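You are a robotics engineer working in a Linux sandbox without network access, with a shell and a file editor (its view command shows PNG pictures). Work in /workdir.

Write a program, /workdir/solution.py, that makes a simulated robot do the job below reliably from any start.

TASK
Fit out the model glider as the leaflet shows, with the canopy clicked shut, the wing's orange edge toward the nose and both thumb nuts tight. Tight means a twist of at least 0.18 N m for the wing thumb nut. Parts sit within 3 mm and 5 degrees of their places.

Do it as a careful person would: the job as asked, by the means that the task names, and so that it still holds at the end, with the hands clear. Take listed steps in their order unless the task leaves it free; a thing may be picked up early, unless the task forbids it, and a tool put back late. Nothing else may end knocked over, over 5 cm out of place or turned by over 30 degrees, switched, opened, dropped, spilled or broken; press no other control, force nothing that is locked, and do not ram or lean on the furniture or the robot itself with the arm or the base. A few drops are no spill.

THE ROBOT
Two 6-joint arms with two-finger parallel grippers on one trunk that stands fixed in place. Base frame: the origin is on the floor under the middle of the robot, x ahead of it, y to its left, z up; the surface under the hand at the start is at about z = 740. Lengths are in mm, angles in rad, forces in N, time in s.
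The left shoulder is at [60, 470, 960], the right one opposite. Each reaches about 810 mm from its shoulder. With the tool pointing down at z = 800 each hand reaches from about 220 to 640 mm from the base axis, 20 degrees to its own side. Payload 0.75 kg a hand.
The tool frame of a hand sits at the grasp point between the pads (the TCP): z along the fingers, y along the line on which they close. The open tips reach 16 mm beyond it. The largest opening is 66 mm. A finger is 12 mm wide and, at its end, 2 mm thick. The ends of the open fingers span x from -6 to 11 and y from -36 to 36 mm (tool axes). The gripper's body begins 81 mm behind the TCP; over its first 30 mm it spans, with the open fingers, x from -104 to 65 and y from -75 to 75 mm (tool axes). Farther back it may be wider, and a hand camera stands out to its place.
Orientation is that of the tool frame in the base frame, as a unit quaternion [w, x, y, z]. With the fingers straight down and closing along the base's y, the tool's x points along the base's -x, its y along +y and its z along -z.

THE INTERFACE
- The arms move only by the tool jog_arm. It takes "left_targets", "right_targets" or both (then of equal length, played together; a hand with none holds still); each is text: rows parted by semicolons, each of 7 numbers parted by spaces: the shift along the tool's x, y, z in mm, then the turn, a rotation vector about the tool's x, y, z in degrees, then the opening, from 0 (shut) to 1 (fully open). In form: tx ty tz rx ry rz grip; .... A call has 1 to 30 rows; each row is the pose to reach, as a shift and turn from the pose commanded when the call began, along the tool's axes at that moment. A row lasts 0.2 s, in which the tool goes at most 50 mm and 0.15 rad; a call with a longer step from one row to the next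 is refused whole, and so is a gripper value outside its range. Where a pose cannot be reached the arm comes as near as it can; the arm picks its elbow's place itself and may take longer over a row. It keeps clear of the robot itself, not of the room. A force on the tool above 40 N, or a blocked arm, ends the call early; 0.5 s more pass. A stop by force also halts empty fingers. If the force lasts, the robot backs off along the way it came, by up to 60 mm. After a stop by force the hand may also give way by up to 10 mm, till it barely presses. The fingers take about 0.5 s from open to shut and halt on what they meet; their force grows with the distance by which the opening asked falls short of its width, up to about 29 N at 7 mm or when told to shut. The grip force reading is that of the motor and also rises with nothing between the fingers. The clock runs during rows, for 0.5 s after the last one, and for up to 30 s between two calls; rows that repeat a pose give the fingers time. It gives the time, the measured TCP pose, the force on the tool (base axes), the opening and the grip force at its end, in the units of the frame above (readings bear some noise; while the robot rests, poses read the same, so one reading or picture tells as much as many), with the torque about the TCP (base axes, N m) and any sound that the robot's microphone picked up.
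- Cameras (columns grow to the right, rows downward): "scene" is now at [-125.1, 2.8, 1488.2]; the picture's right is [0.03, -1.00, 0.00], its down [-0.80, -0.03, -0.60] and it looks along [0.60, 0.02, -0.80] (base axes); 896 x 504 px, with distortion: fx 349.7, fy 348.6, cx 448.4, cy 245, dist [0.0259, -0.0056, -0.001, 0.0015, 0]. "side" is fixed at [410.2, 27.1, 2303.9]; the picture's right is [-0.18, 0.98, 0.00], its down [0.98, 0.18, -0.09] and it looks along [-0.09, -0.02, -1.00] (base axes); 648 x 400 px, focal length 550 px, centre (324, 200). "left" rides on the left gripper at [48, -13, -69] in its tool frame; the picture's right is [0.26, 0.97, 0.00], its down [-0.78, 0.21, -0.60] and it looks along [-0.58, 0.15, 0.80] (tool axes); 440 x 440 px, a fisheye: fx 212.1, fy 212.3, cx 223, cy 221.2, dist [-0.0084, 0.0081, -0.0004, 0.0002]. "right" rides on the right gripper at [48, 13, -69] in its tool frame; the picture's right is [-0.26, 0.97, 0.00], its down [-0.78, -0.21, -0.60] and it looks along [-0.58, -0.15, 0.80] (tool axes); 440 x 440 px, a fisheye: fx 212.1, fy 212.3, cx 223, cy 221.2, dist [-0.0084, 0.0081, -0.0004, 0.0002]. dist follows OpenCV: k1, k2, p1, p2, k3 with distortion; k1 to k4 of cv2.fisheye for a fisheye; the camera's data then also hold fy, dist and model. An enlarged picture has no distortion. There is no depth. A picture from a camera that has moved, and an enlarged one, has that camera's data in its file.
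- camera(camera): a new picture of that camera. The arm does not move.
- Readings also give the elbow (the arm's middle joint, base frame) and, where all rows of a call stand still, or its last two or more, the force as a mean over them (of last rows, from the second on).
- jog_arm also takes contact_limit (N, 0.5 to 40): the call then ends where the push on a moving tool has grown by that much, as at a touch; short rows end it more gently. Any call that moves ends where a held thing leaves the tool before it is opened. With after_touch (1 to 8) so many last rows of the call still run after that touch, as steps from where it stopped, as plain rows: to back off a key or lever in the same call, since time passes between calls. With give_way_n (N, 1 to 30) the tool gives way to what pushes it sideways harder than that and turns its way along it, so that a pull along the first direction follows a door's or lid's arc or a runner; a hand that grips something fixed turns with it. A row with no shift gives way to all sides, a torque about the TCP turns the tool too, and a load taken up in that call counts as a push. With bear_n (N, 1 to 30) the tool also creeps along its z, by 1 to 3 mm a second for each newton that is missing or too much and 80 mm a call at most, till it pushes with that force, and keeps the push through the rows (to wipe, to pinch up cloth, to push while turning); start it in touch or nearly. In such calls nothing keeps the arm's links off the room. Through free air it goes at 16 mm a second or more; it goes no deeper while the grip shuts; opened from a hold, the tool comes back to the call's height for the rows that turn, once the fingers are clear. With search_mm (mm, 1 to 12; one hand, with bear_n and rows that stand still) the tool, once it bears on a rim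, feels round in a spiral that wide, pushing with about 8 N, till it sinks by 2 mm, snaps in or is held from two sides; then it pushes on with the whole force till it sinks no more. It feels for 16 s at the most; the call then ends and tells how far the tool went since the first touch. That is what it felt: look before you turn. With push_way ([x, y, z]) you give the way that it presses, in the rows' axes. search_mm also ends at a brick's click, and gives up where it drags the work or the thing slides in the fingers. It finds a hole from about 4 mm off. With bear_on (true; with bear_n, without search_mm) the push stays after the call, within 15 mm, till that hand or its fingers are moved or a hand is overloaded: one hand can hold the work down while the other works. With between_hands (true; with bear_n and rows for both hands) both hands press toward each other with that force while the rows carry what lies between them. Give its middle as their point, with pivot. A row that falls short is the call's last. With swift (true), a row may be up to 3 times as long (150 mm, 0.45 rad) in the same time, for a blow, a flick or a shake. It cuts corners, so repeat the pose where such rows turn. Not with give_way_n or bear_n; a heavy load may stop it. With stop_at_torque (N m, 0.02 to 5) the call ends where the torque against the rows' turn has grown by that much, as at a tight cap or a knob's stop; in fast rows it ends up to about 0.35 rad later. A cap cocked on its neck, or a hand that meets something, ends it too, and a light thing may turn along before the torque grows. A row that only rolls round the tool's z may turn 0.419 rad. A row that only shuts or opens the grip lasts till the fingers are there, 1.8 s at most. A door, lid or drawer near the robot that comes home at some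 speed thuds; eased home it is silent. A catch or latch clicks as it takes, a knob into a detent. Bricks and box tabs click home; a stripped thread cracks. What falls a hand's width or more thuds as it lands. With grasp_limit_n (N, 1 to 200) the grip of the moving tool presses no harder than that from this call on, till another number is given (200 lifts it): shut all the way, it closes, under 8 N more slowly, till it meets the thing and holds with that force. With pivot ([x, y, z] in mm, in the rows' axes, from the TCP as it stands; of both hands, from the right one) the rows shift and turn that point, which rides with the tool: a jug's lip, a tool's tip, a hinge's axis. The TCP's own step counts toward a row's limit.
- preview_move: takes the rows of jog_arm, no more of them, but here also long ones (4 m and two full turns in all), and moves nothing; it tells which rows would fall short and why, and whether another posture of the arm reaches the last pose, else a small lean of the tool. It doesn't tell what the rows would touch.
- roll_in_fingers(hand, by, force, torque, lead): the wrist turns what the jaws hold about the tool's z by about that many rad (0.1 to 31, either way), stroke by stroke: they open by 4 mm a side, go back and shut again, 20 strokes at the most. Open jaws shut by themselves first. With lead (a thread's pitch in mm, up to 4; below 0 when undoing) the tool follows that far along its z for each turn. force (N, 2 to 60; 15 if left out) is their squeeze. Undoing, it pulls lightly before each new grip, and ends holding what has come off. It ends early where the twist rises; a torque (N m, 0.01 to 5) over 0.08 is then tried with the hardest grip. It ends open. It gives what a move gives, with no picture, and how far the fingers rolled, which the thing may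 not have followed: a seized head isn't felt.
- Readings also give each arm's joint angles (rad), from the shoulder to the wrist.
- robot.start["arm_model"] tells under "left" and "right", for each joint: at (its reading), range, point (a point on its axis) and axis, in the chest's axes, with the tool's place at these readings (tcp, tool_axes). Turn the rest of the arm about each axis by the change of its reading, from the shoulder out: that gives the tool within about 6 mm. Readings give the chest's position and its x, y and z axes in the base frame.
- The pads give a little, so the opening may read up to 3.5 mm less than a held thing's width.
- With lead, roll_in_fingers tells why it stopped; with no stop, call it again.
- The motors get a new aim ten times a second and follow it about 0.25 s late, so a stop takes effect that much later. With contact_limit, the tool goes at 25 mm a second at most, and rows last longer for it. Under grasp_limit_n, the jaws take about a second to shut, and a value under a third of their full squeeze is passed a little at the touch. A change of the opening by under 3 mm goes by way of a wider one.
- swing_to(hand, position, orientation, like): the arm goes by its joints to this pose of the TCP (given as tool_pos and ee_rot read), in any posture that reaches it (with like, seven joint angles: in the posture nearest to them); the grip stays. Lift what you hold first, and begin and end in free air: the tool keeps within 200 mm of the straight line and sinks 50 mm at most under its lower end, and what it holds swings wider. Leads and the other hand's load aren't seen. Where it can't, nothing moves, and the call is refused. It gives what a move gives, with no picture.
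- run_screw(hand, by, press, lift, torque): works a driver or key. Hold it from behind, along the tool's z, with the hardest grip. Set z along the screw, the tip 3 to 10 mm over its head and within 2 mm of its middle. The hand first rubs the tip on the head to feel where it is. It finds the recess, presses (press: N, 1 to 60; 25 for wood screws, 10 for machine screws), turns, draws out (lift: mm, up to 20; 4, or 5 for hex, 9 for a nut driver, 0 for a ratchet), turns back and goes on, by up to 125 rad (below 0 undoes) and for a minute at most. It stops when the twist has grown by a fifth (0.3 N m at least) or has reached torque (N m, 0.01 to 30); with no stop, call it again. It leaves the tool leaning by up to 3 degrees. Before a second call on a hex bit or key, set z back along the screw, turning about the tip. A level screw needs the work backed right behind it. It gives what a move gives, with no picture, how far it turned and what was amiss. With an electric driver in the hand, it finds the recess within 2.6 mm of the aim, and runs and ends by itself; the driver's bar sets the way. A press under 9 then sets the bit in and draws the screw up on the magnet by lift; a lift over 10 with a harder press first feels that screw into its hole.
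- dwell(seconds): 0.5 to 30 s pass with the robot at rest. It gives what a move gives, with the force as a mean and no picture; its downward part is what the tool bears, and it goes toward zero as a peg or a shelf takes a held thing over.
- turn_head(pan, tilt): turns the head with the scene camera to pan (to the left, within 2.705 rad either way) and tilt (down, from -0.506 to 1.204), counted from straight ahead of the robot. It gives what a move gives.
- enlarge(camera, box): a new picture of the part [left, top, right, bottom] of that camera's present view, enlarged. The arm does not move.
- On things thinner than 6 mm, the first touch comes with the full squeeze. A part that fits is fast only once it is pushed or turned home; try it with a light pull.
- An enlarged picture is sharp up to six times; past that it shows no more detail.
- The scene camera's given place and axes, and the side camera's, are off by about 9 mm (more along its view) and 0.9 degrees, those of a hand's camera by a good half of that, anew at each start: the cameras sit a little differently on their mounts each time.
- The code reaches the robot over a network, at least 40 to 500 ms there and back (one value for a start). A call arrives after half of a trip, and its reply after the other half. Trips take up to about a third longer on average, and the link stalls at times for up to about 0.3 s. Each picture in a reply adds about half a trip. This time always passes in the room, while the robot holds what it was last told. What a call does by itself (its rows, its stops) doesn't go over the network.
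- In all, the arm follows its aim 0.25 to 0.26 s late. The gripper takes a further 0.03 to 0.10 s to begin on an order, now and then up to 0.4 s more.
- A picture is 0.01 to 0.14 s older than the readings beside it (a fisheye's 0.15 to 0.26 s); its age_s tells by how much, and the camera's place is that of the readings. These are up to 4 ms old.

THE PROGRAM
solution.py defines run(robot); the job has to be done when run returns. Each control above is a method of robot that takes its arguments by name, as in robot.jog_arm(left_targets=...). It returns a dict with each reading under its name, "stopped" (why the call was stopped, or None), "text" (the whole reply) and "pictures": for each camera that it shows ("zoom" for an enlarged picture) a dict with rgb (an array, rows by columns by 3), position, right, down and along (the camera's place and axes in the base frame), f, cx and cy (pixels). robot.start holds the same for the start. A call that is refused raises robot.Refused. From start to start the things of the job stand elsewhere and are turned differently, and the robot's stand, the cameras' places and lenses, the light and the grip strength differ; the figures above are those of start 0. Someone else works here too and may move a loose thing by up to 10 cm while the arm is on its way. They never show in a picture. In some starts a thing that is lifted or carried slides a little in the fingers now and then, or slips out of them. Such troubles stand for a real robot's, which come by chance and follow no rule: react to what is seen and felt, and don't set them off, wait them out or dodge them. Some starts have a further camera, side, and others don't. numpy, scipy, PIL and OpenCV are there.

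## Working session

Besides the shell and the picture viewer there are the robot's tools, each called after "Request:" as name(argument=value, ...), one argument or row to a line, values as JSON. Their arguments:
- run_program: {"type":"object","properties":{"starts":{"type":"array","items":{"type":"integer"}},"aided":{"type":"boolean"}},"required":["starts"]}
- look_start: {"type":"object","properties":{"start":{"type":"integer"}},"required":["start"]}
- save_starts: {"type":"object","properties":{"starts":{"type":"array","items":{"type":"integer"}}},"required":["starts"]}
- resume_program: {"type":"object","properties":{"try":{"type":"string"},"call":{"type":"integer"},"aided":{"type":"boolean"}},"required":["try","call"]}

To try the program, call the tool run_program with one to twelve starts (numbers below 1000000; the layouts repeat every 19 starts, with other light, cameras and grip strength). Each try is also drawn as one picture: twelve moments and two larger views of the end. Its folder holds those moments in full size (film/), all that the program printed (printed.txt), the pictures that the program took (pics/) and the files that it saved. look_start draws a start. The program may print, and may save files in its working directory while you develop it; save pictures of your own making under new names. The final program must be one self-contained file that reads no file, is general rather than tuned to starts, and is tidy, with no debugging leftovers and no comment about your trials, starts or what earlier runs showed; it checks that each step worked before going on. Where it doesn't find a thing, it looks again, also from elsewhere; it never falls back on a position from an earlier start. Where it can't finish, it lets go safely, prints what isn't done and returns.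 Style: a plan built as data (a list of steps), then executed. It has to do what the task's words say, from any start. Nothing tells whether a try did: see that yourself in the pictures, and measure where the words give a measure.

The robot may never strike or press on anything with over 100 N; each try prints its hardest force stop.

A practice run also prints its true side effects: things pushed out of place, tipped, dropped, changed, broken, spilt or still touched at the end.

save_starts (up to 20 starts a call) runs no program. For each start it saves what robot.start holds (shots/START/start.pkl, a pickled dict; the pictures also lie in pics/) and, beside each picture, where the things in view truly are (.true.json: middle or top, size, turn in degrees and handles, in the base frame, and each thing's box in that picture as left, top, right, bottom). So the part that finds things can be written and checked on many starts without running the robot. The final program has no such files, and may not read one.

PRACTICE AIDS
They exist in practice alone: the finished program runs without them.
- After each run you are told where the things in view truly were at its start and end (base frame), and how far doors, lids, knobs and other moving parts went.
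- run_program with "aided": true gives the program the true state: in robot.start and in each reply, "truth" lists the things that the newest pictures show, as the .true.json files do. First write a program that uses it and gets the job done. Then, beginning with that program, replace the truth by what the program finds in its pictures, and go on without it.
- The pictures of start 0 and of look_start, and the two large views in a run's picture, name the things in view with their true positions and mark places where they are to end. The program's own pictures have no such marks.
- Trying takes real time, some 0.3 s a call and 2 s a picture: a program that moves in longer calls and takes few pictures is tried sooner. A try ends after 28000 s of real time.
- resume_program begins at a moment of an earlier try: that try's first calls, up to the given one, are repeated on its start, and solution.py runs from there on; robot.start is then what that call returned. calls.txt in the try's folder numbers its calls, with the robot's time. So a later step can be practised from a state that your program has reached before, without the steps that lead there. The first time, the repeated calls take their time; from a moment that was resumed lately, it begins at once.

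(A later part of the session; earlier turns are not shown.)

View /workdir/w/m.png

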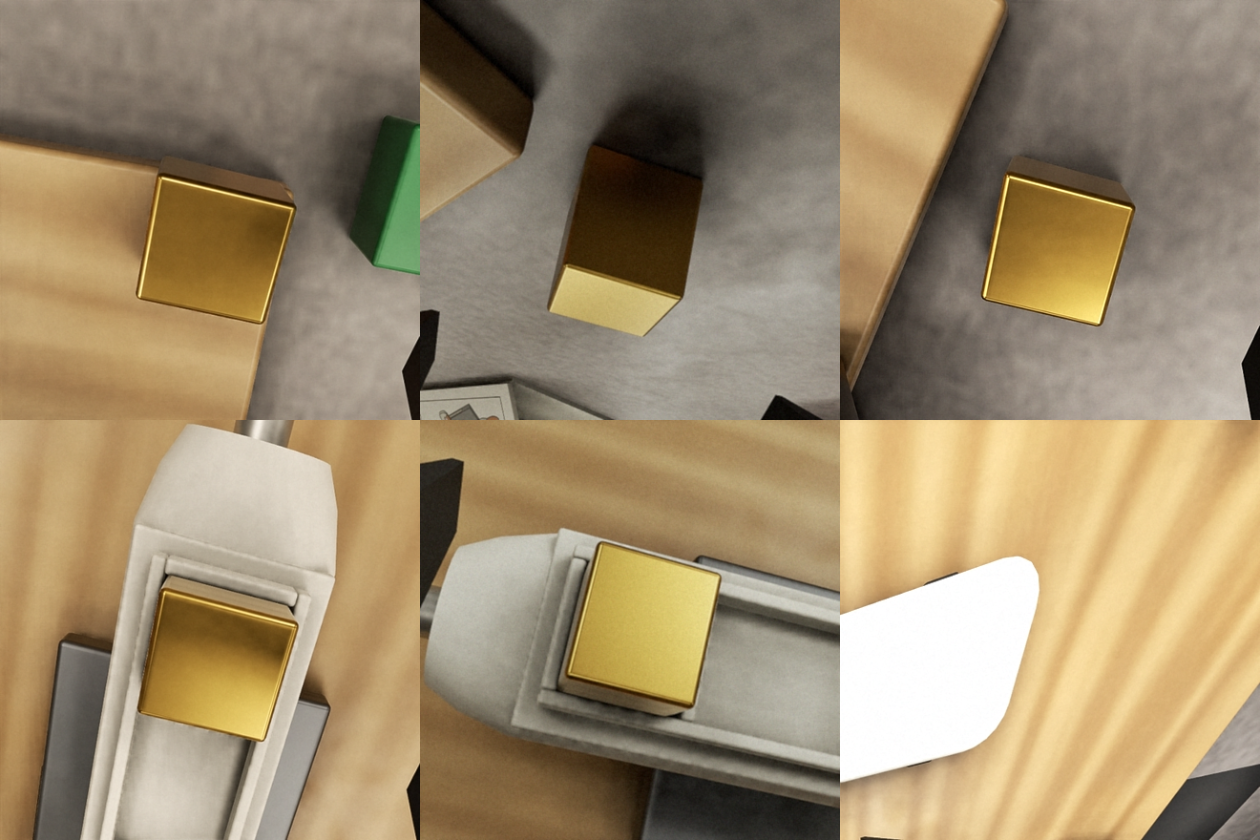

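```bash
cd /workdir; wc -l src/*.py; cat src/h_routes.py
```

```text
   225 src/a_geometry.py
   116 src/b_models.py
   324 src/c_vision.py
   314 src/d_arm.py
   197 src/e_parts.py
   206 src/f_world.py
   165 src/h_routes.py
   305 src/i_finding.py
   519 src/j_skills.py
   100 src/k_nuts.py
   129 src/l_plan.py
  2600 total
# ---------------------------------------------------------------- choosing grasps and paths

PARK = np.array([0.0, -0.25, 1.85, 0.0, 1.5, 0.0])
HOVER = 40.0
LAST_RESORT = 30
ATTITUDES = np.array([turn(Z, yaw) @ turn(Y, np.pi + lean) for yaw in np.arange(0, 360, 15) * DEG for lean in np.arange(-45, 46, 7.5) * DEG])

SIGHT_LINE = np.linspace((22, 0, -62), (44, 0, -124), 6)

Route = namedtuple("Route", "cost hand grasp pick staging")


def strain(hand, poses):
    """What it costs to work at each hand pose; infinite where the hand can't get there from above."""
    joints = hand.calibration.joints(poses)
    room = np.minimum(joint_room(joints), joint_room(hand.calibration.joints(raised(poses, HOVER))) + 0.06)
    tilt = np.arccos(np.clip(-poses[:, 2, 2], -1, 1))
    camera_height = poses[:, 2, :3] @ unit(hand.calibration.mount[:3, 3])
    cost = ((tilt / (50 * DEG)) ** 2 + 1.5 * np.clip((1.1 - joints[:, 2]) / 0.6, 0, None) ** 2
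            + np.clip(1 - room / 0.25, 0, None) ** 2 + 2 * np.clip(0.7 - camera_height, 0, None) + 8 * poses[:, 2, 1] ** 2)
    return np.where(room > 0.02, cost, np.inf)


def working_cost(hand, poses, gaps, relief, lean=27 * DEG):
    """As strain, but also counting how near the hand comes to other things."""
    cost = np.full(len(poses), np.inf)
    open_ones = np.flatnonzero((poses[:, 2, 2] < -0.3) & (np.abs(poses[:, 2, 1]) < np.sin(lean)))
    cost[open_ones] = strain(hand, poses[open_ones])
    open_ones = np.flatnonzero(np.isfinite(cost))
    for batch in np.array_split(open_ones, len(open_ones) // 2000 + 1):
        room = relief.clearance(poses[batch], gaps)
        hidden = relief.above(poses[batch], SIGHT_LINE, 2) < 0
        cost[batch] += np.where(room > 0.5, np.clip(1 - room / 6, 0, None) + hidden, np.inf)
    return cost


def grasp_costs(hand, kind, poses, relief, spare, lean=27 * DEG):
    """Costs of holding a part at each pose, by grasp and symmetry, and the hand's poses for them."""
    hands = poses[:, None, None] @ (kind.symmetries @ np.array([g.hand for g in kind.grasps])[:, None])
    widths = np.array([g.width for g in kind.grasps])
    cost = np.zeros(hands.shape[:3])
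    for width in np.unique(widths):
        some = hands[:, widths == width]
        gaps = width, min(width + spare, FULL_GAP)
        cost[:, widths == width] = working_cost(hand, some.reshape(-1, 4, 4), gaps, relief, lean).reshape(some.shape[:3])
    return cost + np.array([g.cost for g in kind.grasps])[:, None] / 2, hands


def pick_cost(world, part, relief):
    return min(grasp_costs(hand, part.kind, part.T[None], relief, 10)[0].min() for hand in world.hands.values())


def free_spots(kind, relief):
    """Spots that are spread over the board and have room for a part."""
    spots = np.mgrid[-110:111:20, -400:401:20].reshape(2, -1).T.astype(float)
    ring = lathe([(0, r) for r in np.linspace(0, kind.radius + 22, 6)], sides=24)
    spots = spots[relief.above(np.array([shift(x, y, 0) for x, y in spots]), ring, 1) > -0.5]
    spots = spots[(np.abs(spots) < BOARD_HALF - min(kind.radius, 20) - 5).all(1)]
    chosen = list(spots[np.argsort(np.linalg.norm(spots - (-110, 0), axis=1))[:1]])
    while 0 < len(chosen) < 12:
        apart = np.linalg.norm(spots[:, None] - chosen, axis=2).min(1)
        chosen.append(spots[(apart / (200 + np.linalg.norm(spots - (-110, 0), axis=1))).argmax()])
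    return chosen


def staging_poses(kind, relief):
    """Poses in which a part can be set down on the board, and the cost of each."""
    options = [(kind.resting(up, yaw, x, y, 0.0), cost) for x, y in free_spots(kind, relief) for up, cost in kind.rests
               for yaw in ([0] if kind.round and abs(up[2]) == 1 else np.arange(0, 360, 22.5) * DEG)]
    return np.array([T for T, _ in options]).reshape(-1, 4, 4), np.array([cost for _, cost in options])


def poses_as_held(hand, relief):
    """Poses in which the held part is just over the board, however it lies in the fingers."""
    kind = hand.holding.kind
    return np.array([kind.resting(-hand.hold[2, :3], yaw, x, y, floor) for x, y in free_spots(kind, relief)
                     for yaw in np.arange(0, 360, 90) * DEG for floor in (0, 6)]).reshape(-1, 4, 4)


def plan_route(world, part, goals, surcharges=(0, 0)):
    """The first move of the cheapest way to one of the goals, setting the part down on the way if need be.

    The surcharges are what it costs besides to do the last move with each hand.
    """
    relief, kind, hands = world.relief(part), part.kind, list(world.hands.values())
    picks, poses = zip(*(grasp_costs(hand, kind, part.T[None], relief, 10) for hand in hands))
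    picks = np.array(picks)[:, 0]
    direct = np.array([grasp_costs(hand, kind, goals, relief, 6)[0].min((0, 2)) + more for hand, more in zip(hands, surcharges)])
    onward, stages = direct, None
    if (picks.min(2) + direct).min() > 5:
        stages, extra = staging_poses(kind, relief)
        there = np.array([grasp_costs(hand, kind, stages, relief, 14, 5 * DEG)[0].min(2) for hand in hands])
        for _ in range(3):
            via = there + (3 + extra + (there + onward[:, None]).min((0, 2)))[:, None]
            onward = np.minimum(direct, via.min(1, initial=np.inf))
    # As a last resort the part is moved anyhow, to where it may lie better.
    total = picks + np.minimum(onward, LAST_RESORT + direct.min())[..., None]
    h, g, s = np.unravel_index(total.argmin(), total.shape)
    if not np.isfinite(total[h, g, s]):
        return None
    staging = None if direct[h, g] <= onward[h, g] else stages[via[h, :, g].argmin()]
    return Route(total[h, g, s], hands[h], kind.grasps[g], poses[h][0, g, s], staging)


def plan_place(hand, goals, costs, relief):
    """Of the poses that look like one of the goals, the best for the part as it is held, or None."""
    options = (goals[:, None] @ hand.holding.kind.symmetries).reshape(-1, 4, 4)
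    cost = working_cost(hand, options @ inverse(hand.hold), (hand.gap, min(hand.gap + 5, FULL_GAP)), relief)
    cost += np.repeat(np.broadcast_to(costs, len(goals)), len(hand.holding.kind.symmetries))
    if not np.isfinite(cost).any():
        return None
    return options[(cost - 0.1 * np.einsum("nij,ij->n", options[:, :3, :3], hand.held_pose()[:3, :3])).argmin()]


def widest_opening(relief, T, width):
    """How far fingers at a pose may open round a thing without touching others."""
    openings = np.minimum(width + np.array([22, 16, 10]), FULL_GAP)
    return next((gap for gap in openings if relief.clearance(T[None], gap)[0] > 1), openings[-1])


def bulk(hand, poses):
    """For each pose, points on the outside of the hand and its forearm."""
    points = np.vstack([BODY_SKIN[::2], SHANK_SKIN[::4], SHANK_SKIN[::4] * (1, -1, 1)])
    elbows = apply(hand.calibration.base(), forward(hand.side, hand.calibration.joints(poses))[1])
    forearms = np.linspace(poses[:, :3, 3] - (WRIST_TO_TCP + TIP[2, 3]) * poses[:, :3, 2], elbows, 10, axis=1)
    return np.hstack([points @ np.swapaxes(poses[:, :3, :3], 1, 2) + poses[:, None, :3, 3]]
                     + [forearms + 30 * side * axis for axis in (X, Y, Z) for side in (-1, 1)])


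def crowding(hand, poses, other, others_poses):
    """What it costs a hand to be at each pose while the other one goes through its own poses."""
    apart = KDTree(bulk(other, others_poses).reshape(-1, 3)).query(bulk(hand, poses), distance_upper_bound=100)[0].min(1)
    return np.where(apart > 25, 3 * np.clip(1 - apart / 100, 0, None), np.inf)


def travel(world, hand, target, relief=None, **options):
    """Takes a hand up, across clear of everything, and down to the target."""
    relief, start, calibration = relief or world.relief(), hand.pose(), hand.calibration
    gaps = hand.gap, options.get("opening", hand.gap)
    lowest, highest = sorted((start[2, 3], target[2, 3]))
    for height in np.arange(max(lowest, 60), highest + 250, 20):
        ends = [raised(T, max(height - T[2, 3], 0)) for T in (start, target)]
        first, last = (np.clip(calibration.joints(T), JOINT_LOW - 0.1, JOINT_HIGH + 0.05) for T in ends)
        across = np.linspace(first, last, 4 + int(np.abs(last - first).max() / 0.05))
        poses = calibration.hand(across)
        room = relief.clearance(poses, gaps).min()
        if hand.holding:
            room = min(room, relief.above(poses @ hand.hold, hand.holding.kind.skin, 2).min())
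        if room > 18:
            break
    legs = [hand.line(start, poses[0]), across, hand.line(poses[-1], target)]
    moving = [leg for leg, before in zip(legs, (hand.joints, first, last)) if np.abs(leg[-1] - before).max() > 0.004]
    if hand.follow(*(moving or legs[-1:]), step=32 if hand.holding else 45, **options):
        raise Trouble(f"the {hand.side} hand was stopped on its way")


def park(world, hand):
    if np.abs(hand.joints - PARK).max() > 0.15:
        travel(world, hand, hand.calibration.hand(PARK))


def make_way_for(world, hand):
    for other in world.hands.values():
        if other is not hand:
            park(world, other)
```

```bash
cd /workdir; cat src/l_plan.py
```

```text
# ---------------------------------------------------------------- the plan

SADDLE = (-5,)
CANOPY_TOP = (65, 95)

BLOCK_SEATS = [Seat(name, shift(0, y, DECK), 8, spot=(0, 0, 24)) for name, y in (("ballast", 132.5), ("battery", 96.5), ("logger", 58.5))]
CANOPY_SEAT = Seat("canopy", shift(0, 94.5, DECK), 8, overrun=9, spot=(0, 0, 32))
NOSE_SEAT = Seat("nose", shift(0, 172, AXIS) @ turn(X, -90 * DEG), 24, overrun=7, props=SADDLE)
TAILPLANE_SEAT = Seat("tailplane", shift(0, -153, DECK), 20, rest=3, overrun=0, spot=(0, 0, 8), props=CANOPY_TOP)
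FIN_SEAT = Seat("fin", shift(0, -153, DECK + 8), 12, overrun=3, props=CANOPY_TOP)
WING_SEAT = Seat("wing", shift(0, -5, DECK), 24, rest=10, overrun=0, spot=(0, 0, 9))
NUT_SEATS = [Seat("nut", shift(x, -5, DECK + 9), 15, rest=5, overrun=1) for x in (30, -30)]
SENSOR_SEATS = [Seat("sensor", shift(x, 3, DECK + 1), 8, props=CANOPY_TOP + SADDLE) for x in (152, -152)]


def recover(world):
    """Frees the hands after a step went wrong and makes sure of the glider's place."""
    for hand in world.hands.values():
        hand.relax()
        if hand.holding and hand.gap < max(2.0, 0.5 * hand.held_gap):
            hand.holding.lose(hand.pose()[:3, 3])
            hand.holding = None
        if not hand.holding:
            hand.grip(max(hand.opening, min(hand.gap + 12, FULL_GAP)))
        if hand.pose()[2, 3] < 130:
            hand.go(raised(hand.pose(), 35), step=10)
    for hand in world.hands.values():
        if hand.holding:
            make_way_for(world, hand)
            set_down(world, hand)
    world.disturb(5, 3)
    find_glider(world)


def make_room_for(world, *seats):
    clear_the_way(world, [Body(KINDS[seat.name].shape, world.seat_pose(seat)) for seat in seats])


def refit_blocks(world, canopy_seat):
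    """Takes off a canopy that wouldn't shut and sees to the blocks under it."""
    canopy = next(part for part in world.parts if part.name == canopy_seat.name)
    if canopy.seat:
        return
    for _ in range(3):
        if canopy.T is not None and canopy.middle()[2] > AXIS:
            put_aside(world, canopy, world.relief(canopy))
    for seat in BLOCK_SEATS:
        fit_to_seat(world, seat)


def check_canopy(world, seat):
    """Shuts the canopy again if it has been heard to spring open."""
    if not canopy_is_shut(world):
        fit_to_seat(world, seat)


def withdraw(world):
    """Opens the hands, putting down what they hold, and takes them clear of the work."""
    for hand in world.hands.values():
        if hand.holding:
            set_down(world, hand)
        if hand.calibration:
            park(world, hand)


# The remedy is run, with the same arguments, before a step is tried again.
# The job goes on without a step that is only a help.
Step = namedtuple("Step", "title skill arguments remedy only_a_help", defaults=((), None, False))

PLAN = [
    Step("find the kit", find_kit),
    Step("see where the parts lie", survey),
    *[Step(f"put the {seat.name} in its pocket", fit_to_seat, (seat,)) for seat in BLOCK_SEATS],
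    Step("click the canopy shut", fit_to_seat, (CANOPY_SEAT,), refit_blocks),
    Step("push the nose onto its peg", fit_to_seat, (NOSE_SEAT,)),
    Step("see that the canopy is still shut", check_canopy, (CANOPY_SEAT,), refit_blocks),
    Step("make room for tail and wing", make_room_for, (TAILPLANE_SEAT, FIN_SEAT, WING_SEAT), only_a_help=True),
    Step("put the tailplane on its pins", fit_to_seat, (TAILPLANE_SEAT,)),
    Step("push the fin on", fit_to_seat, (FIN_SEAT,)),
    Step("put the wing on its studs", fit_to_seat, (WING_SEAT,)),
    Step("bring the far wing within reach", bring_within_reach, (NUT_SEATS[0], SENSOR_SEATS[0]), only_a_help=True),
    Step("put the far thumb nut on", fit_to_seat, (NUT_SEATS[0],), bring_within_reach),
    Step("tighten the far thumb nut", tighten, (NUT_SEATS[0],), bring_within_reach),
    Step("put the near thumb nut on", fit_to_seat, (NUT_SEATS[1],), bring_within_reach),
    Step("tighten the near thumb nut", tighten, (NUT_SEATS[1],), bring_within_reach),
    Step("bring the wingtips within reach", bring_within_reach, SENSOR_SEATS, only_a_help=True),
    Step("put the far wingtip sensor in", fit_to_seat, (SENSOR_SEATS[0],), bring_within_reach),
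    Step("put the near wingtip sensor in", fit_to_seat, (SENSOR_SEATS[1],), bring_within_reach),
    Step("put the glider back where it stood", put_glider_back),
    *[Step(f"see that the {seat.name} has stayed in place", fit_to_seat, (seat,))
      for seat in (NOSE_SEAT, CANOPY_SEAT, FIN_SEAT, *SENSOR_SEATS)],
    Step("take the hands clear", withdraw),
]
ATTEMPTS = 4


def attempt(world, skill, *arguments):
    """Runs a skill. Returns what went wrong, if anything did."""
    try:
        skill(world, *arguments)
    except Exception as trouble:
        return str(trouble) or type(trouble).__name__
    return None


def carry_out(world, step):
    """Tries a step till it works, tidying up after each failure. Returns the last trouble if it never does."""
    for number in range(ATTEMPTS):
        if number and step.remedy and attempt(world, step.remedy, *step.arguments):
            attempt(world, recover)
        trouble = attempt(world, step.skill, *step.arguments)
        if not trouble:
            break
        print(f"Couldn't {step.title}: {trouble}.")
        if world.base is not None:
            attempt(world, recover)
    return trouble


def run(robot):
    world = World(robot)
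    for number, step in enumerate(PLAN):
        if carry_out(world, step) and not step.only_a_help:
            if world.glider_home is not None:
                attempt(world, put_glider_back)
            attempt(world, withdraw)
            print("Not done: " + "; ".join(left.title for left in PLAN[number:-1]) + ".")
            return
    print("The glider is fitted out.")
```

```bash
cd /workdir; sed -n 1,270p src/j_skills.py
```

```text
# ---------------------------------------------------------------- picking up and setting down

def check_hold(hand):
    """Notes it if the part has left the fingers."""
    if hand.holding and hand.gap < max(2.0, 0.5 * hand.held_gap):
        part, hand.holding = hand.holding, None
        part.lose(hand.pose()[:3, 3])
        raise Trouble(f"the {part.name} slipped out of the fingers")


def way_up(T):
    """The steepest direction in which fingers at a pose can leave a thing without brushing it."""
    return unit(Z - T[2, 1] * T[:3, 1])


def pick_up(world, part, route):
    """Takes a part into the hand. Tells whether it did; if not, the part is to be planned for anew."""
    hand, planned, width = route.hand, part.T, route.grasp.width
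    make_way_for(world, hand)
    travel(world, hand, shift(HOVER * way_up(route.pick)) @ route.pick, opening=FULL_GAP, rest=1)
    if not confirm(world, hand, part) or part.kind.differ(part.T, planned, 12, 7):
        return False
    part.T = part.kind.nearest(part.T, planned)
    target = part.T @ inverse(planned) @ route.pick
    opening, up = widest_opening(world.relief(part), target, width), way_up(target)
    above = min(np.ptp(apply(part.T, part.shape.corners)[:, 2]) + 4, 28)
    if hand.go(shift(above * up) @ target, step=12, opening=opening, rest=1):
        raise Trouble(f"something is in the way above the {part.name}")
    hand.settle(shift(above * up) @ target, up, 1.8, 2)
    if hand.go(shift(1.5 * up) @ target, step=7, rest=1):
        raise Trouble(f"something is in the way beside the {part.name}")
    world.look(hand)
    hand.settle(target, unit(target[:3, 1]), 1.0, 3)
    hand.grip(0)
    if not width - 5 < hand.gap < width + 3:
        hand.grip(opening)
        hand.go(shift(HOVER * up) @ hand.pose(), step=12)
        return False
    T, on_peg = hand.pose(), part.name == "nose" and apply(part.T, part.shape.corners)[:, 2].min() > 12
    hand.holding, hand.held_gap, part.seat = part, hand.gap, None
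    # The fingers push the part to the middle between them.
    hand.hold = inverse(T) @ part.T
    hand.hold[1, 3] -= (inverse(T) @ target)[1, 3]
    if on_peg:
        hand.go(shift(30 * part.T[:3, 2]) @ T, step=5, free=False)
    hand.go(raised(hand.pose(), 30), step=10)
    check_hold(hand)
    return True


def let_go(world, hand):
    """Opens the fingers and draws them away."""
    opening = widest_opening(world.relief(), hand.pose(), hand.gap + 2)
    part, hand.holding = hand.holding, None
    part.T = hand.pose() @ hand.hold
    hand.grip(opening)
    hand.go(shift(45 * way_up(hand.pose())) @ hand.pose(), step=10)
    hand.grip(FULL_GAP)


def set_down(world, hand, wish=None):
    """Puts the held part down on the board, as wished if that can be done."""
    part, relief = hand.holding, world.relief()
    world.look(hand)
    goal = None if wish is None else plan_place(hand, wish[None], 0, relief)
    if goal is None:
        goal = plan_place(hand, *staging_poses(part.kind, relief), relief)
    if goal is None:
        goal = plan_place(hand, poses_as_held(hand, relief), 0, relief)
    if goal is None:
        raise Trouble(f"there is no way to put the {part.name} down")
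    travel(world, hand, raised(goal, 25) @ inverse(hand.hold), rest=1)
    check_hold(hand)
    world.look(hand)
    hand.go(raised(goal, 4) @ inverse(hand.hold), step=7, rest=1)
    hand.settle(raised(goal, 2) @ inverse(hand.hold), X, 1.2, 2)
    hand.creep(raised(goal, -1) @ inverse(hand.hold), X, free=False)
    hand.relax()
    let_go(world, hand)
    part.T = goal


def fetch(world, seat):
    """Gets a part into a hand in such a way that it can go to its seat. Returns the hand."""
    for _ in range(12):
        goals = world.seat_pose(seat, seat.rest)[None]
        hand, staging = next((h for h in world.hands.values() if h.holding), None), None
        if not hand:
            loose = [part for part in world.parts if part.name == seat.name and not part.seat]
            find_parts(world, loose)
            helping = [prop_cost(world, world.other(each), seat) / 3 for each in world.hands.values()]
            routes = [(route, part) for part in loose for route in [plan_route(world, part, goals, helping)] if route]
            if not routes:
                raise Trouble(f"no hand can bring the {seat.name} to its place")
            route, part = min(routes, key=lambda r: r[0].cost)
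            if not pick_up(world, part, route):
                continue
            hand, staging = route.hand, route.staging
        if staging is None and hand.holding.name == seat.name and plan_place(hand, goals, 0, world.relief()) is not None:
            return hand
        set_down(world, hand, staging)
    raise Trouble(f"can't get hold of the {seat.name}")


# ---------------------------------------------------------------- pressing with the fingertips

def pressing_poses(points):
    return np.vstack([shift(point) @ ATTITUDES for point in points])


def prop_spots(world, seat):
    spots = apply(world.fuselage.T, [(0, along, 0) for along in seat.props])
    return np.c_[spots[:, :2], floors(world, spots, DECK + 40)]


def prop_cost(world, hand, seat):
    """What it costs a hand to hold the glider down while a part goes into a seat."""
    return working_cost(hand, raised(pressing_poses(prop_spots(world, seat)), 9), 0, world.relief()).min() if seat.props else 0


def press_on(world, points, hands, force, busy=None):
    """Presses shut fingertips on the best of some points of the glider. Returns the hand.

    Busy is the other hand with the poses that it needs.
    """
    relief, poses = world.relief(), pressing_poses(points)
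    costs = np.array([working_cost(hand, raised(poses, 9), 0, relief) + 0.1 * np.abs(hand.calibration.joints(poses) - hand.joints).max(1)
                      for hand in hands])
    if busy:
        some = np.isfinite(costs[0])
        costs[0, some] += np.maximum(*[crowding(hands[0], raised(poses[some], height), *busy) for height in (0, 45)]) if some.any() else 0
    if not np.isfinite(costs.min()):
        raise Trouble("no hand can reach the place to press on")
    number, attitude = np.unravel_index(costs.argmin(), costs.shape)
    hand, target = hands[number], inverse(world.fuselage.T) @ poses[attitude]
    if not busy:
        make_way_for(world, hand)
    travel(world, hand, raised(world.fuselage.T @ target, 25), relief, opening=0, rest=1)
    world.look(hand)
    hand.go(raised(world.fuselage.T @ target, 4), step=7, rest=1)
    hand.settle(raised(world.fuselage.T @ target, 3), within=2.0, tries=2)
    hand.creep(raised(world.fuselage.T @ target, -3), free=False)
    for _ in range(7):
        if hand.resistance(-Z) > force or hand.push(-Z, 4):
            break
    world.disturb()
    return hand


def lift_off(hand):
    hand.relax()
    hand.go(raised(hand.pose(), 40), step=10)
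    hand.grip(FULL_GAP)


# ---------------------------------------------------------------- fitting

class Mating:
    """A held part on its way into a seat. Its progress is told by how far out of the seat it is.

    The allowance makes up for a sideways drift that the hand has shown on its last stretch.
    """

    def __init__(self, world, hand, seat):
        self.world, self.hand, self.seat, self.part = world, hand, seat, hand.holding
        goal = world.seat_pose(seat, seat.rest)
        self.alike = inverse(goal) @ plan_place(hand, goal[None], 0, world.relief())
        self.allowance = np.zeros(2)

    def way(self):
        return self.world.seat_pose(self.seat)[:3, 2]

    def target(self, out):
        return self.world.seat_pose(self.seat, out) @ shift(*self.allowance, 0) @ self.alike @ inverse(self.hand.hold)

    def offset(self):
        """Where the part is, in the axes of its seat."""
        return (inverse(self.world.seat_pose(self.seat)) @ self.hand.held_pose() @ inverse(self.alike))[:3, 3]

    def out(self):
        return self.offset()[2]

    def inside(self):
        return -5 < self.out() < self.seat.depth - 2.5 and np.linalg.norm(self.offset()[:2]) < 2.5

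    def tilt(self):
        return angle_between((self.hand.held_pose() @ inverse(self.alike))[:3, 2], self.way())

    def look(self):
        check_hold(self.hand)
        self.world.look(self.hand)

    def check_prospects(self):
        """Makes sure that the glider is in sight and that the part, as it is held now, can go in."""
        if self.world.seen is not None and self.world.seen < 0.22:
            raise Trouble("the glider isn't where it was")
        target = self.target(max(self.seat.rest, self.seat.depth - 5))
        if (joint_room(self.hand.calibration.joints(target)) < -0.06 or self.hand.hold_support < 0.25
                or self.world.relief().clearance(target[None], self.hand.gap)[0] < -1.5):
            raise Trouble(f"the {self.part.name} has slid in the fingers")

    def approach(self):
        travel(self.world, self.hand, raised(self.target(self.seat.depth + 9), 12), rest=1)
        self.look()
        self.check_prospects()

    def line_up(self):
        """Brings the part up to the mouth of its seat, by sight."""
        hand = self.hand
        for _ in range(4):
            hand.go(self.target(self.seat.depth + 6), step=7, rest=1)
            hand.settle(self.target(self.seat.depth + 4), self.way(), 1.5, 1)
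            self.look()
            self.check_prospects()
            if np.linalg.norm(hand.miss(self.target(self.seat.depth + 4), self.way())[0]) < 4.5:
                break
        hand.settle(self.target(self.seat.depth + 2), self.way(), 0.9, 4)

    def try_mouth(self):
        self.hand.creep(self.target(self.seat.depth - 5), self.way(), free=False)
        if self.out() > self.seat.depth - 3 and np.linalg.norm(self.offset()[:2]) < 2:
            self.hand.push(-self.way(), 4)
        self.world.disturb(0.7, 0.4)

    def feel_for_mouth(self, width):
        self.hand.seek(-self.way(), width)
        self.world.disturb()

    def back_off(self):
        self.hand.go(shift(max(self.seat.depth + 8 - self.out(), 2) * self.way()) @ self.hand.pose(), step=5, rest=1)

    def enter(self):
        """Brings the part through the mouth of its seat: by sight, and by feel if that fails."""
        for width in (4, 4, 5, 5, 6, 6):
            self.line_up()
            self.try_mouth()
            self.look()
            drift = self.offset()[:2]
            if not self.inside() and np.linalg.norm(drift) < width + 0.5:
                self.feel_for_mouth(width)
                self.look()
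            if self.inside():
                self.allowance = np.zeros(2)
                return
            self.allowance = np.clip(self.allowance - 0.6 * drift, -4, 4)
            self.back_off()
        raise Trouble(f"the {self.part.name} won't go into its place")

    def push_home(self):
        """Pushes the part on till it is seen to be home, or till it goes no further."""
        hand, seat, way = self.hand, self.seat, self.way()
        for _ in range(3):
            if self.tilt() > 4 * DEG:
                hand.go(self.target(self.out() + 1), step=2, free=False, rest=1)
                self.world.disturb()
                self.look()
            start = self.out()
            for _ in range(4):
                if self.out() < seat.rest + 1 or hand.resistance(-way) > 18:
                    break
                hand.push(-way, min(self.out() - seat.rest, 10))
            if seat.overrun:
                hand.push(-way, seat.overrun)
            self.world.disturb(2.5)
            self.look()
            if self.out() < seat.rest + 1.3 or self.out() > start - 0.7:
                break
        hand.relax()

    def release(self):
```

```bash
cd /workdir; sed -n 270,520p src/j_skills.py; cat src/k_nuts.py
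```

```text
    def release(self):
        let_go(self.world, self.hand)
        self.part.T, self.part.seat = self.world.seat_pose(self.seat) @ self.alike, self.seat
        self.world.disturb()


def insert(world, hand, seat):
    """Puts the held part into its seat, with the other hand holding the glider down if the seat asks for that."""
    mating, helper = Mating(world, hand, seat), None
    mating.approach()
    try:
        if seat.props:
            needed = np.array([mating.target(0), hand.pose(), raised(mating.target(0), 50)])
            helper = press_on(world, prop_spots(world, seat), [world.other(hand)], 17, (hand, needed))
        mating.enter()
        mating.push_home()
        mating.release()
    except Trouble:
        if hand.holding:
            mating.back_off()
        raise
    finally:
        if helper:
            lift_off(helper)


def measure_seating(world, hand, part):
    """Looks at a fitted part. Returns how well it is seen, and how far it is out of its seat, beside it and turned."""
    view = world.look(hand)
    home, seat = part.T, part.seat
    close = world.zoom(hand, view, part.middle(), min(part.kind.radius + 18, 90))
    axes, results = world.seat_pose(seat), []
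    for out in np.linspace(0, seat.depth, 4):
        part.T = shift(out * axes[:3, 2]) @ home
        support = world.fit_part(part, close, spread((0.5, 0.5, 3), (1.5, 1.5, 1), axes), (16, 6, 3))
        results.append((support, part.T))
    support, measured = max(results, key=lambda r: r[0])
    off, turned = twist_between(home @ shift(part.kind.centre), measured @ shift(part.kind.centre)).reshape(2, 3) @ axes[:3, :3]
    part.T = home
    return Seating(min(support, world.seen or 1), off[2], np.linalg.norm(off[:2]), np.linalg.norm(turned[:2] if part.kind.round else turned) / DEG, measured)


Seating = namedtuple("Seating", "support out beside turned T")


def canopy_is_shut(world):
    return [sound for sound in world.sounds if sound in ("snap", "pop")][-1:] == ["snap"]


def secure(world, hand, part):
    """Checks that a fitted part is home, from a second side if in doubt, and presses it home if it isn't."""
    seat, presses, viewpoints = part.seat, 0, []
    while True:
        seen, slack = measure_seating(world, hand, part), 2.4 if presses or viewpoints else 1.5
        in_line = seen.support > 0.3 and seen.beside < 2.5 and seen.turned < 8
        home = seen.out < seat.rest + slack if part.name == "nut" else seen.out < slack and seen.turned < 4.5
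        if in_line and home and (part.name != "canopy" or canopy_is_shut(world)):
            return
        if in_line and seat.spot and presses < 2:
            spot = apply(world.seat_pose(seat, max(seen.out, 0)), seat.spot)
            hand = press_on(world, [spot], list(world.hands.values()), 20 if part.name == "canopy" else 8)
            lift_off(hand)
            presses += 1
        elif not viewpoints:
            viewpoints.append(hand.calibration.camera(hand.joints)[:3, 3])
            hand = aim_camera(world, part.middle(), 70, unlike=viewpoints)
        else:
            break
    part.T, part.seat = seen.T, None
    if seen.support <= 0.3:
        part.lose(part.middle())
    raise Trouble(f"the {part.name} isn't in its place")


def occupant(world, seat):
    """The part in a seat, if there is one. A part that was lost close by may have dropped into it."""
    for part in world.parts:
        if part.seat is seat:
            return part
    home = world.seat_pose(seat)
    for part in world.parts:
        if part.name == seat.name and part.T is None and np.linalg.norm(part.last_seen[:2] - home[:2, 3]) < 60:
            hand = aim_camera(world, apply(home, part.kind.centre), 70)
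            part.T, part.seat = world.seat_pose(seat), seat
            if measure_seating(world, hand, part).support > SURE:
                return part
            part.lose(part.last_seen)
    return None


def fit_to_seat(world, seat):
    part = occupant(world, seat)
    if part:
        hand = aim_camera(world, part.middle(), 70)
    else:
        hand = fetch(world, seat)
        part = hand.holding
        insert(world, hand, seat)
    secure(world, hand, part)


def put_aside(world, part, relief):
    """Tries once to move a loose part to a spot on the board that is free in a relief."""
    spots, costs = staging_poses(part.kind, relief)
    route = plan_route(world, part, spots)
    if route and pick_up(world, part, route):
        set_down(world, route.hand, plan_place(route.hand, spots, costs, relief))


def relief_with(world, to_come, *but):
    """The relief as it will be when some bodies have been added about where they are meant to be."""
    return Relief(world.standing(*but) + [Body(body.shape, shift(x, y, 0) @ body.T) for body in to_come for x in (-10, 10) for y in (-15, 15)],
                  world.base)


def clear_the_way(world, to_come):
    """Moves the loose nuts and sensors that would be hard to get at once some bodies are in place."""
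    for part in [p for p in world.parts if p.name in ("nut", "sensor") and not p.seat]:
        for _ in range(4):
            find_parts(world, [part])
            later = relief_with(world, to_come, part)
            if pick_cost(world, part, later) <= pick_cost(world, part, world.relief(part)) + 1.2:
                break
            put_aside(world, part, later)


# ---------------------------------------------------------------- sliding the glider on its stand

# Fingers astride the canopy, on the widest line of the hull.
HULL_GRIPS = np.array([shift(0, along, AXIS - 3) @ turn(Z, yaw * DEG) @ turn(Y, np.pi + lean * DEG)
                       for along in (60, 90, 120) for yaw in (90, 270) for lean in np.arange(-45, 46, 7.5)])
HULL_WIDTH = 47.6
STAND_RIM = skin(frustum((-55, 55, -80, 120, 2), (-55, 55, -80, 120, 3)), 8) + TIP[:3, 3]
# How far from its shoulder a hand can turn a nut while upright, set a sensor in with ease, and hold the glider down.
REACH = dict(nut=545, sensor=630, prop=680)


def slide_path(start, goal):
    return np.array([nudge(start, twist_between(start, goal) * share) for share in np.linspace(0, 1, 9)])


def glider_at(world, T):
    return [Body(body.shape, T @ inverse(world.fuselage.T) @ body.T) for body in world.glider()]


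def hull_costs(world, poses):
    """For each pose of the glider, each hand and each grip, what it costs to hold the hull."""
    room = world.relief().clearance(world.fuselage.T @ HULL_GRIPS, FULL_GAP)
    crowded = np.where(room > 0.5, np.clip(1 - room / 6, 0, None) + HULL_GRIPS[:, 1, 3] / 100, np.inf)
    return np.array([[strain(hand, T @ HULL_GRIPS) + crowded for hand in world.hands.values()] for T in poses])


def plan_slide(world, goal):
    """The hand and the grip with which to slide the glider toward a pose, and how far they get it."""
    path = slide_path(world.fuselage.T, goal)
    costs = hull_costs(world, path)
    costs = costs[0] + np.maximum.accumulate(costs)[3:] + np.linspace(8, 0, len(path) - 3)[:, None, None]
    if not np.isfinite(costs.min()):
        raise Trouble("no hand can slide the glider")
    leg, number, grip = np.unravel_index(costs.argmin(), costs.shape)
    return list(world.hands.values())[number], HULL_GRIPS[grip], path[3 + leg]


def is_near(T, goal, shift_mm, turn_deg):
    miss = twist_between(T, goal)
    return np.linalg.norm(miss[:3]) < shift_mm and abs(miss[5]) < turn_deg * DEG


def drag_glider(world, hand, grip, goal):
    """Grips the hull and slides the glider over the board to about a pose."""
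    make_way_for(world, hand)
    travel(world, hand, raised(world.fuselage.T @ grip, 60), opening=FULL_GAP, rest=1)
    world.look(hand)
    hand.go(world.fuselage.T @ grip, step=7, rest=1)
    hand.settle(world.fuselage.T @ grip, within=1.5, tries=2)
    hand.grip(0)
    if not HULL_WIDTH - 5 < hand.gap < HULL_WIDTH + 3:
        raise Trouble("the fingers missed the hull")
    grip, aim = inverse(world.fuselage.T) @ hand.pose(), goal
    for _ in range(3):
        hand.go(*(slide_path(world.fuselage.T, aim)[1:] @ grip), step=5, free=False, rest=1)
        world.move_glider(levelled(hand.pose() @ inverse(grip)))
        world.disturb(4, 3)
        world.look(hand)
        grip = shift(0, 0, grip[2, 3] - hand.pose()[2, 3]) @ inverse(world.fuselage.T) @ hand.pose()
        if is_near(world.fuselage.T, goal, 10, 5):
            break
        most = np.array([25, 25, 0, 0, 0, 0.3])
        aim = nudge(goal, np.clip(twist_between(world.fuselage.T, goal), -most, most))
    hand.relax()
    hand.grip(FULL_GAP)
    hand.go(raised(hand.pose(), 60), step=10)
    world.disturb(2, 1)
    find_glider(world)


def slide_glider(world, goal):
    """Slides the glider to about a pose, with one hand after the other if it is far."""
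    for _ in range(4):
        drag_glider(world, *plan_slide(world, goal))
        if is_near(world.fuselage.T, goal, 25, 10):
            return
    raise Trouble("the glider doesn't slide to where it should")


def reach_cost(world, T, seats):
    """How hard it is to fill some seats when the glider is at a pose."""
    shoulders = apply(world.base, list(SHOULDER.values()))[:, :2]
    loose = [part.last_seen if part.T is None else part.middle() for part in world.parts if not part.seat]
    distant = np.linalg.norm(shoulders - np.mean(loose, axis=0)[:2], axis=1) if loose else np.zeros(2)

    def overreach(points, job):
        distances = np.linalg.norm(apply(T, points)[:, None, :2] - shoulders, axis=2).min(0)
        return (np.clip(distances - REACH[job], 0, None) / 30) ** 2

    return sum((overreach([seat.T[:3, 3]], seat.name) + 1.5 * (distant > distant.min())
                + (overreach([(0, along, 0) for along in seat.props], "prop")[::-1] if seat.props else 0)).min() for seat in seats)


def handiest_place(world, seats):
    """The pose of the glider that is best for filling some seats, counting the bother of sliding it there."""
    here, fixtures = world.fuselage.T, Relief([world.board], world.base)
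    places = [shift(x, y, 0) @ world.glider_home @ turn(Z, yaw * DEG)
              for x, y, yaw in itertools.product((0, -10, -20), range(-150, 151, 30), range(-24, 25, 12))]
    places = [T for T in places if fixtures.above(slide_path(here, T)[2:], STAND_RIM, 0).min() > 0]
    holds, options = hull_costs(world, [here] + places), [(reach_cost(world, here, seats), here)]
    for T, hold in zip(places, holds[1:]):
        away = twist_between(world.glider_home, T)
        bother = 1.5 + abs(away[1]) / 150 + abs(away[5]) / 0.7 + min(0.2 * (holds[0] + hold).min(), 1.5 + 0.2 * hold.min())
        options.append((reach_cost(world, T, seats) + bother, T))
    options = [T for cost, T in sorted(options, key=lambda o: o[0]) if np.isfinite(cost)]
    # Loose parts that the glider is in the way of must come free.
    covered = [part for part in world.parts if part.T is not None and not part.seat
               and pick_cost(world, part, world.relief(part)) > LAST_RESORT > pick_cost(world, part, fixtures)]
    return next((T for T in options if all(pick_cost(world, part, Relief([world.board] + glider_at(world, T), world.base))
                                           < pick_cost(world, part, fixtures) + 1 for part in covered)), options[0])


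def bring_within_reach(world, *seats):
    """Slides the glider to a handier place if that is worth it."""
    goal = handiest_place(world, seats)
    if goal is not world.fuselage.T:
        clear_the_way(world, glider_at(world, goal))
        slide_glider(world, goal)


def put_glider_back(world):
    """Slides the glider back if it doesn't stand about where it stood at first."""
    if not is_near(world.fuselage.T, world.glider_home, 25, 14):
        slide_glider(world, world.glider_home)
# ---------------------------------------------------------------- tightening the nuts

STROKE_ANGLES = np.arange(0, 720, 7.5) * DEG
LONGEST_STROKE = 270 * DEG
NUT_WIDTH = 25.5
NUT_OPENING = 44.0
NUT_PITCH = 1.0
# The fingertips reach down to this height on the nut, which lies between their middle and the wrist's roll axis.
NUT_GRIP_HEIGHT = 7.0
NUT_GRIP_OFFSET = 2.0
NUT_TURNS = 8
# The twist that is asked for, in N m.
TIGHT = 0.18


def plan_strokes(world, nut):
    """The hand, and its poses in the seat's frame, for the longest stroke that turns a nut clockwise."""
    relief, axes, options = world.relief(nut), world.seat_pose(nut.seat), []
    for hand, lean in itertools.product(world.hands.values(), np.arange(-42, 43, 6) * DEG):
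        grips = np.array([shift(0, 0, NUT_GRIP_HEIGHT + 3) @ turn(Z, -a) @ turn(Y, np.pi + lean) @ shift(NUT_GRIP_OFFSET, 0, 3)
                          for a in STROKE_ANGLES])
        good = np.isfinite(working_cost(hand, axes @ grips, (NUT_WIDTH, NUT_OPENING), relief))
        good[1:] &= np.abs(np.diff(hand.calibration.joints(axes @ grips), axis=0)).max(1) < 0.5
        for run in np.split(np.arange(len(good)), np.flatnonzero(~good)):
            run = run[good[run]]
            spare = max(len(run) - 1 - round(LONGEST_STROKE / STROKE_ANGLES[1]), 0)
            run = run[spare // 2:len(run) - (spare + 1) // 2]
            if len(run) > 4:
                options.append((np.log(len(run)) - 2.5 * abs(lean) - 0.02 * strain(hand, axes @ grips[run]).mean(), hand, grips[run]))
    if not options:
        raise Trouble("no hand can turn the nut")
    return max(options, key=lambda o: o[0])[1:]


def pull_tight(hand, axes):
    """Turns a nut that resists on in small steps, till it is well past tight or the fingers slip. Returns the twist that it took."""
    friction, twists, most = np.mean(hand.idle_twists), [0.0, 0.0], 0.0
    for _ in range(30):
        twists.append(hand.twist(axes[:3, 2]) - friction)
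        twist = max(np.mean(twists[-3:]), twists[-1] - 0.07)
        most = max(most, twist)
        if twist > TIGHT + 0.08 or most > max(twist, TIGHT) + 0.04:
            break
        if hand.gap < hand.held_gap - 2 or hand.wring(axes[:3, 3], axes[:3, 2], 0.025):
            break
    return most


def turn_nut(world, hand, seat, grips, out, snug):
    """One stroke: grips the nut, turns it till it resists or the stroke ends, opens and turns back.

    A snug nut has resisted before. Returns the angle of the stroke and the twist that the nut took.
    """
    axes = world.seat_pose(seat, out)
    hand.settle(axes @ grips[0], unit((axes @ grips[0])[:3, 1]), 1.0, 4)
    hand.grip(0)
    if not NUT_WIDTH - 5 < hand.gap < NUT_WIDTH + 3:
        raise Trouble("the fingers missed the nut")
    hand.held_gap, path = hand.gap, hand.calibration.joints(axes @ grips)
    path += hand.joints - path[0]
    if snug or hand.trace(path, 7 if out > 1.2 else 3, stop_at_torque=0.15) or hand.twist(Z) > 0.26:
        twist = pull_tight(hand, axes @ shift(0, 0, 10))
    else:
        twist = 0.0
        hand.idle_twists.append(abs(hand.twist(Z)))
    passed = np.abs(path - hand.joints).max(1).argmin()
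    hand.grip(NUT_OPENING)
    hand.trace(path[max(passed, 1)::-1], 7, rest=1)
    world.disturb()
    return STROKE_ANGLES[passed], twist


def tighten(world, seat):
    """Screws a nut down stroke by stroke, watching it sink, and pulls it tight."""
    if not occupant(world, seat):
        fit_to_seat(world, seat)
    nut, out, twist, margin = occupant(world, seat), None, 0.0, 0.04
    hand, grips = plan_strokes(world, nut)
    make_way_for(world, hand)
    travel(world, hand, world.seat_pose(seat, 22) @ grips[0], opening=NUT_OPENING, rest=1)
    for _ in range(int(NUT_TURNS * 2 * np.pi / STROKE_ANGLES[len(grips) - 1]) + 4):
        seen = measure_seating(world, hand, nut)
        if seen.support < 0.3:
            nut.lose(nut.middle())
            raise Trouble("the nut isn't on its stud")
        if twist > TIGHT + margin:
            break
        # Fingers that slip on the nut time and again can't do much more than is asked for.
        margin = max(margin - 0.015 * (twist > TIGHT), 0)
        out = np.clip(seen.out, 0, seat.rest + 1) if out is None else np.clip(seen.out, max(out - 1, 0), out + 0.5)
        if np.linalg.norm(hand.miss(world.seat_pose(seat, out) @ grips[0], Z)[0]) > 5:
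            hand.go(world.seat_pose(seat, out + 1) @ grips[0], step=7, rest=1)
        angle, twist = turn_nut(world, hand, seat, grips, out, twist > 0.1)
        out = max(out - NUT_PITCH * angle / (2 * np.pi), 0)
    hand.go(raised(hand.pose(), 30), step=10)
    hand.grip(FULL_GAP)
    if twist <= TIGHT + margin:
        raise Trouble("the nut doesn't get tight")
    if min(out, seen.out) > 1.5:
        raise Trouble("the nut jams above the wing")
```

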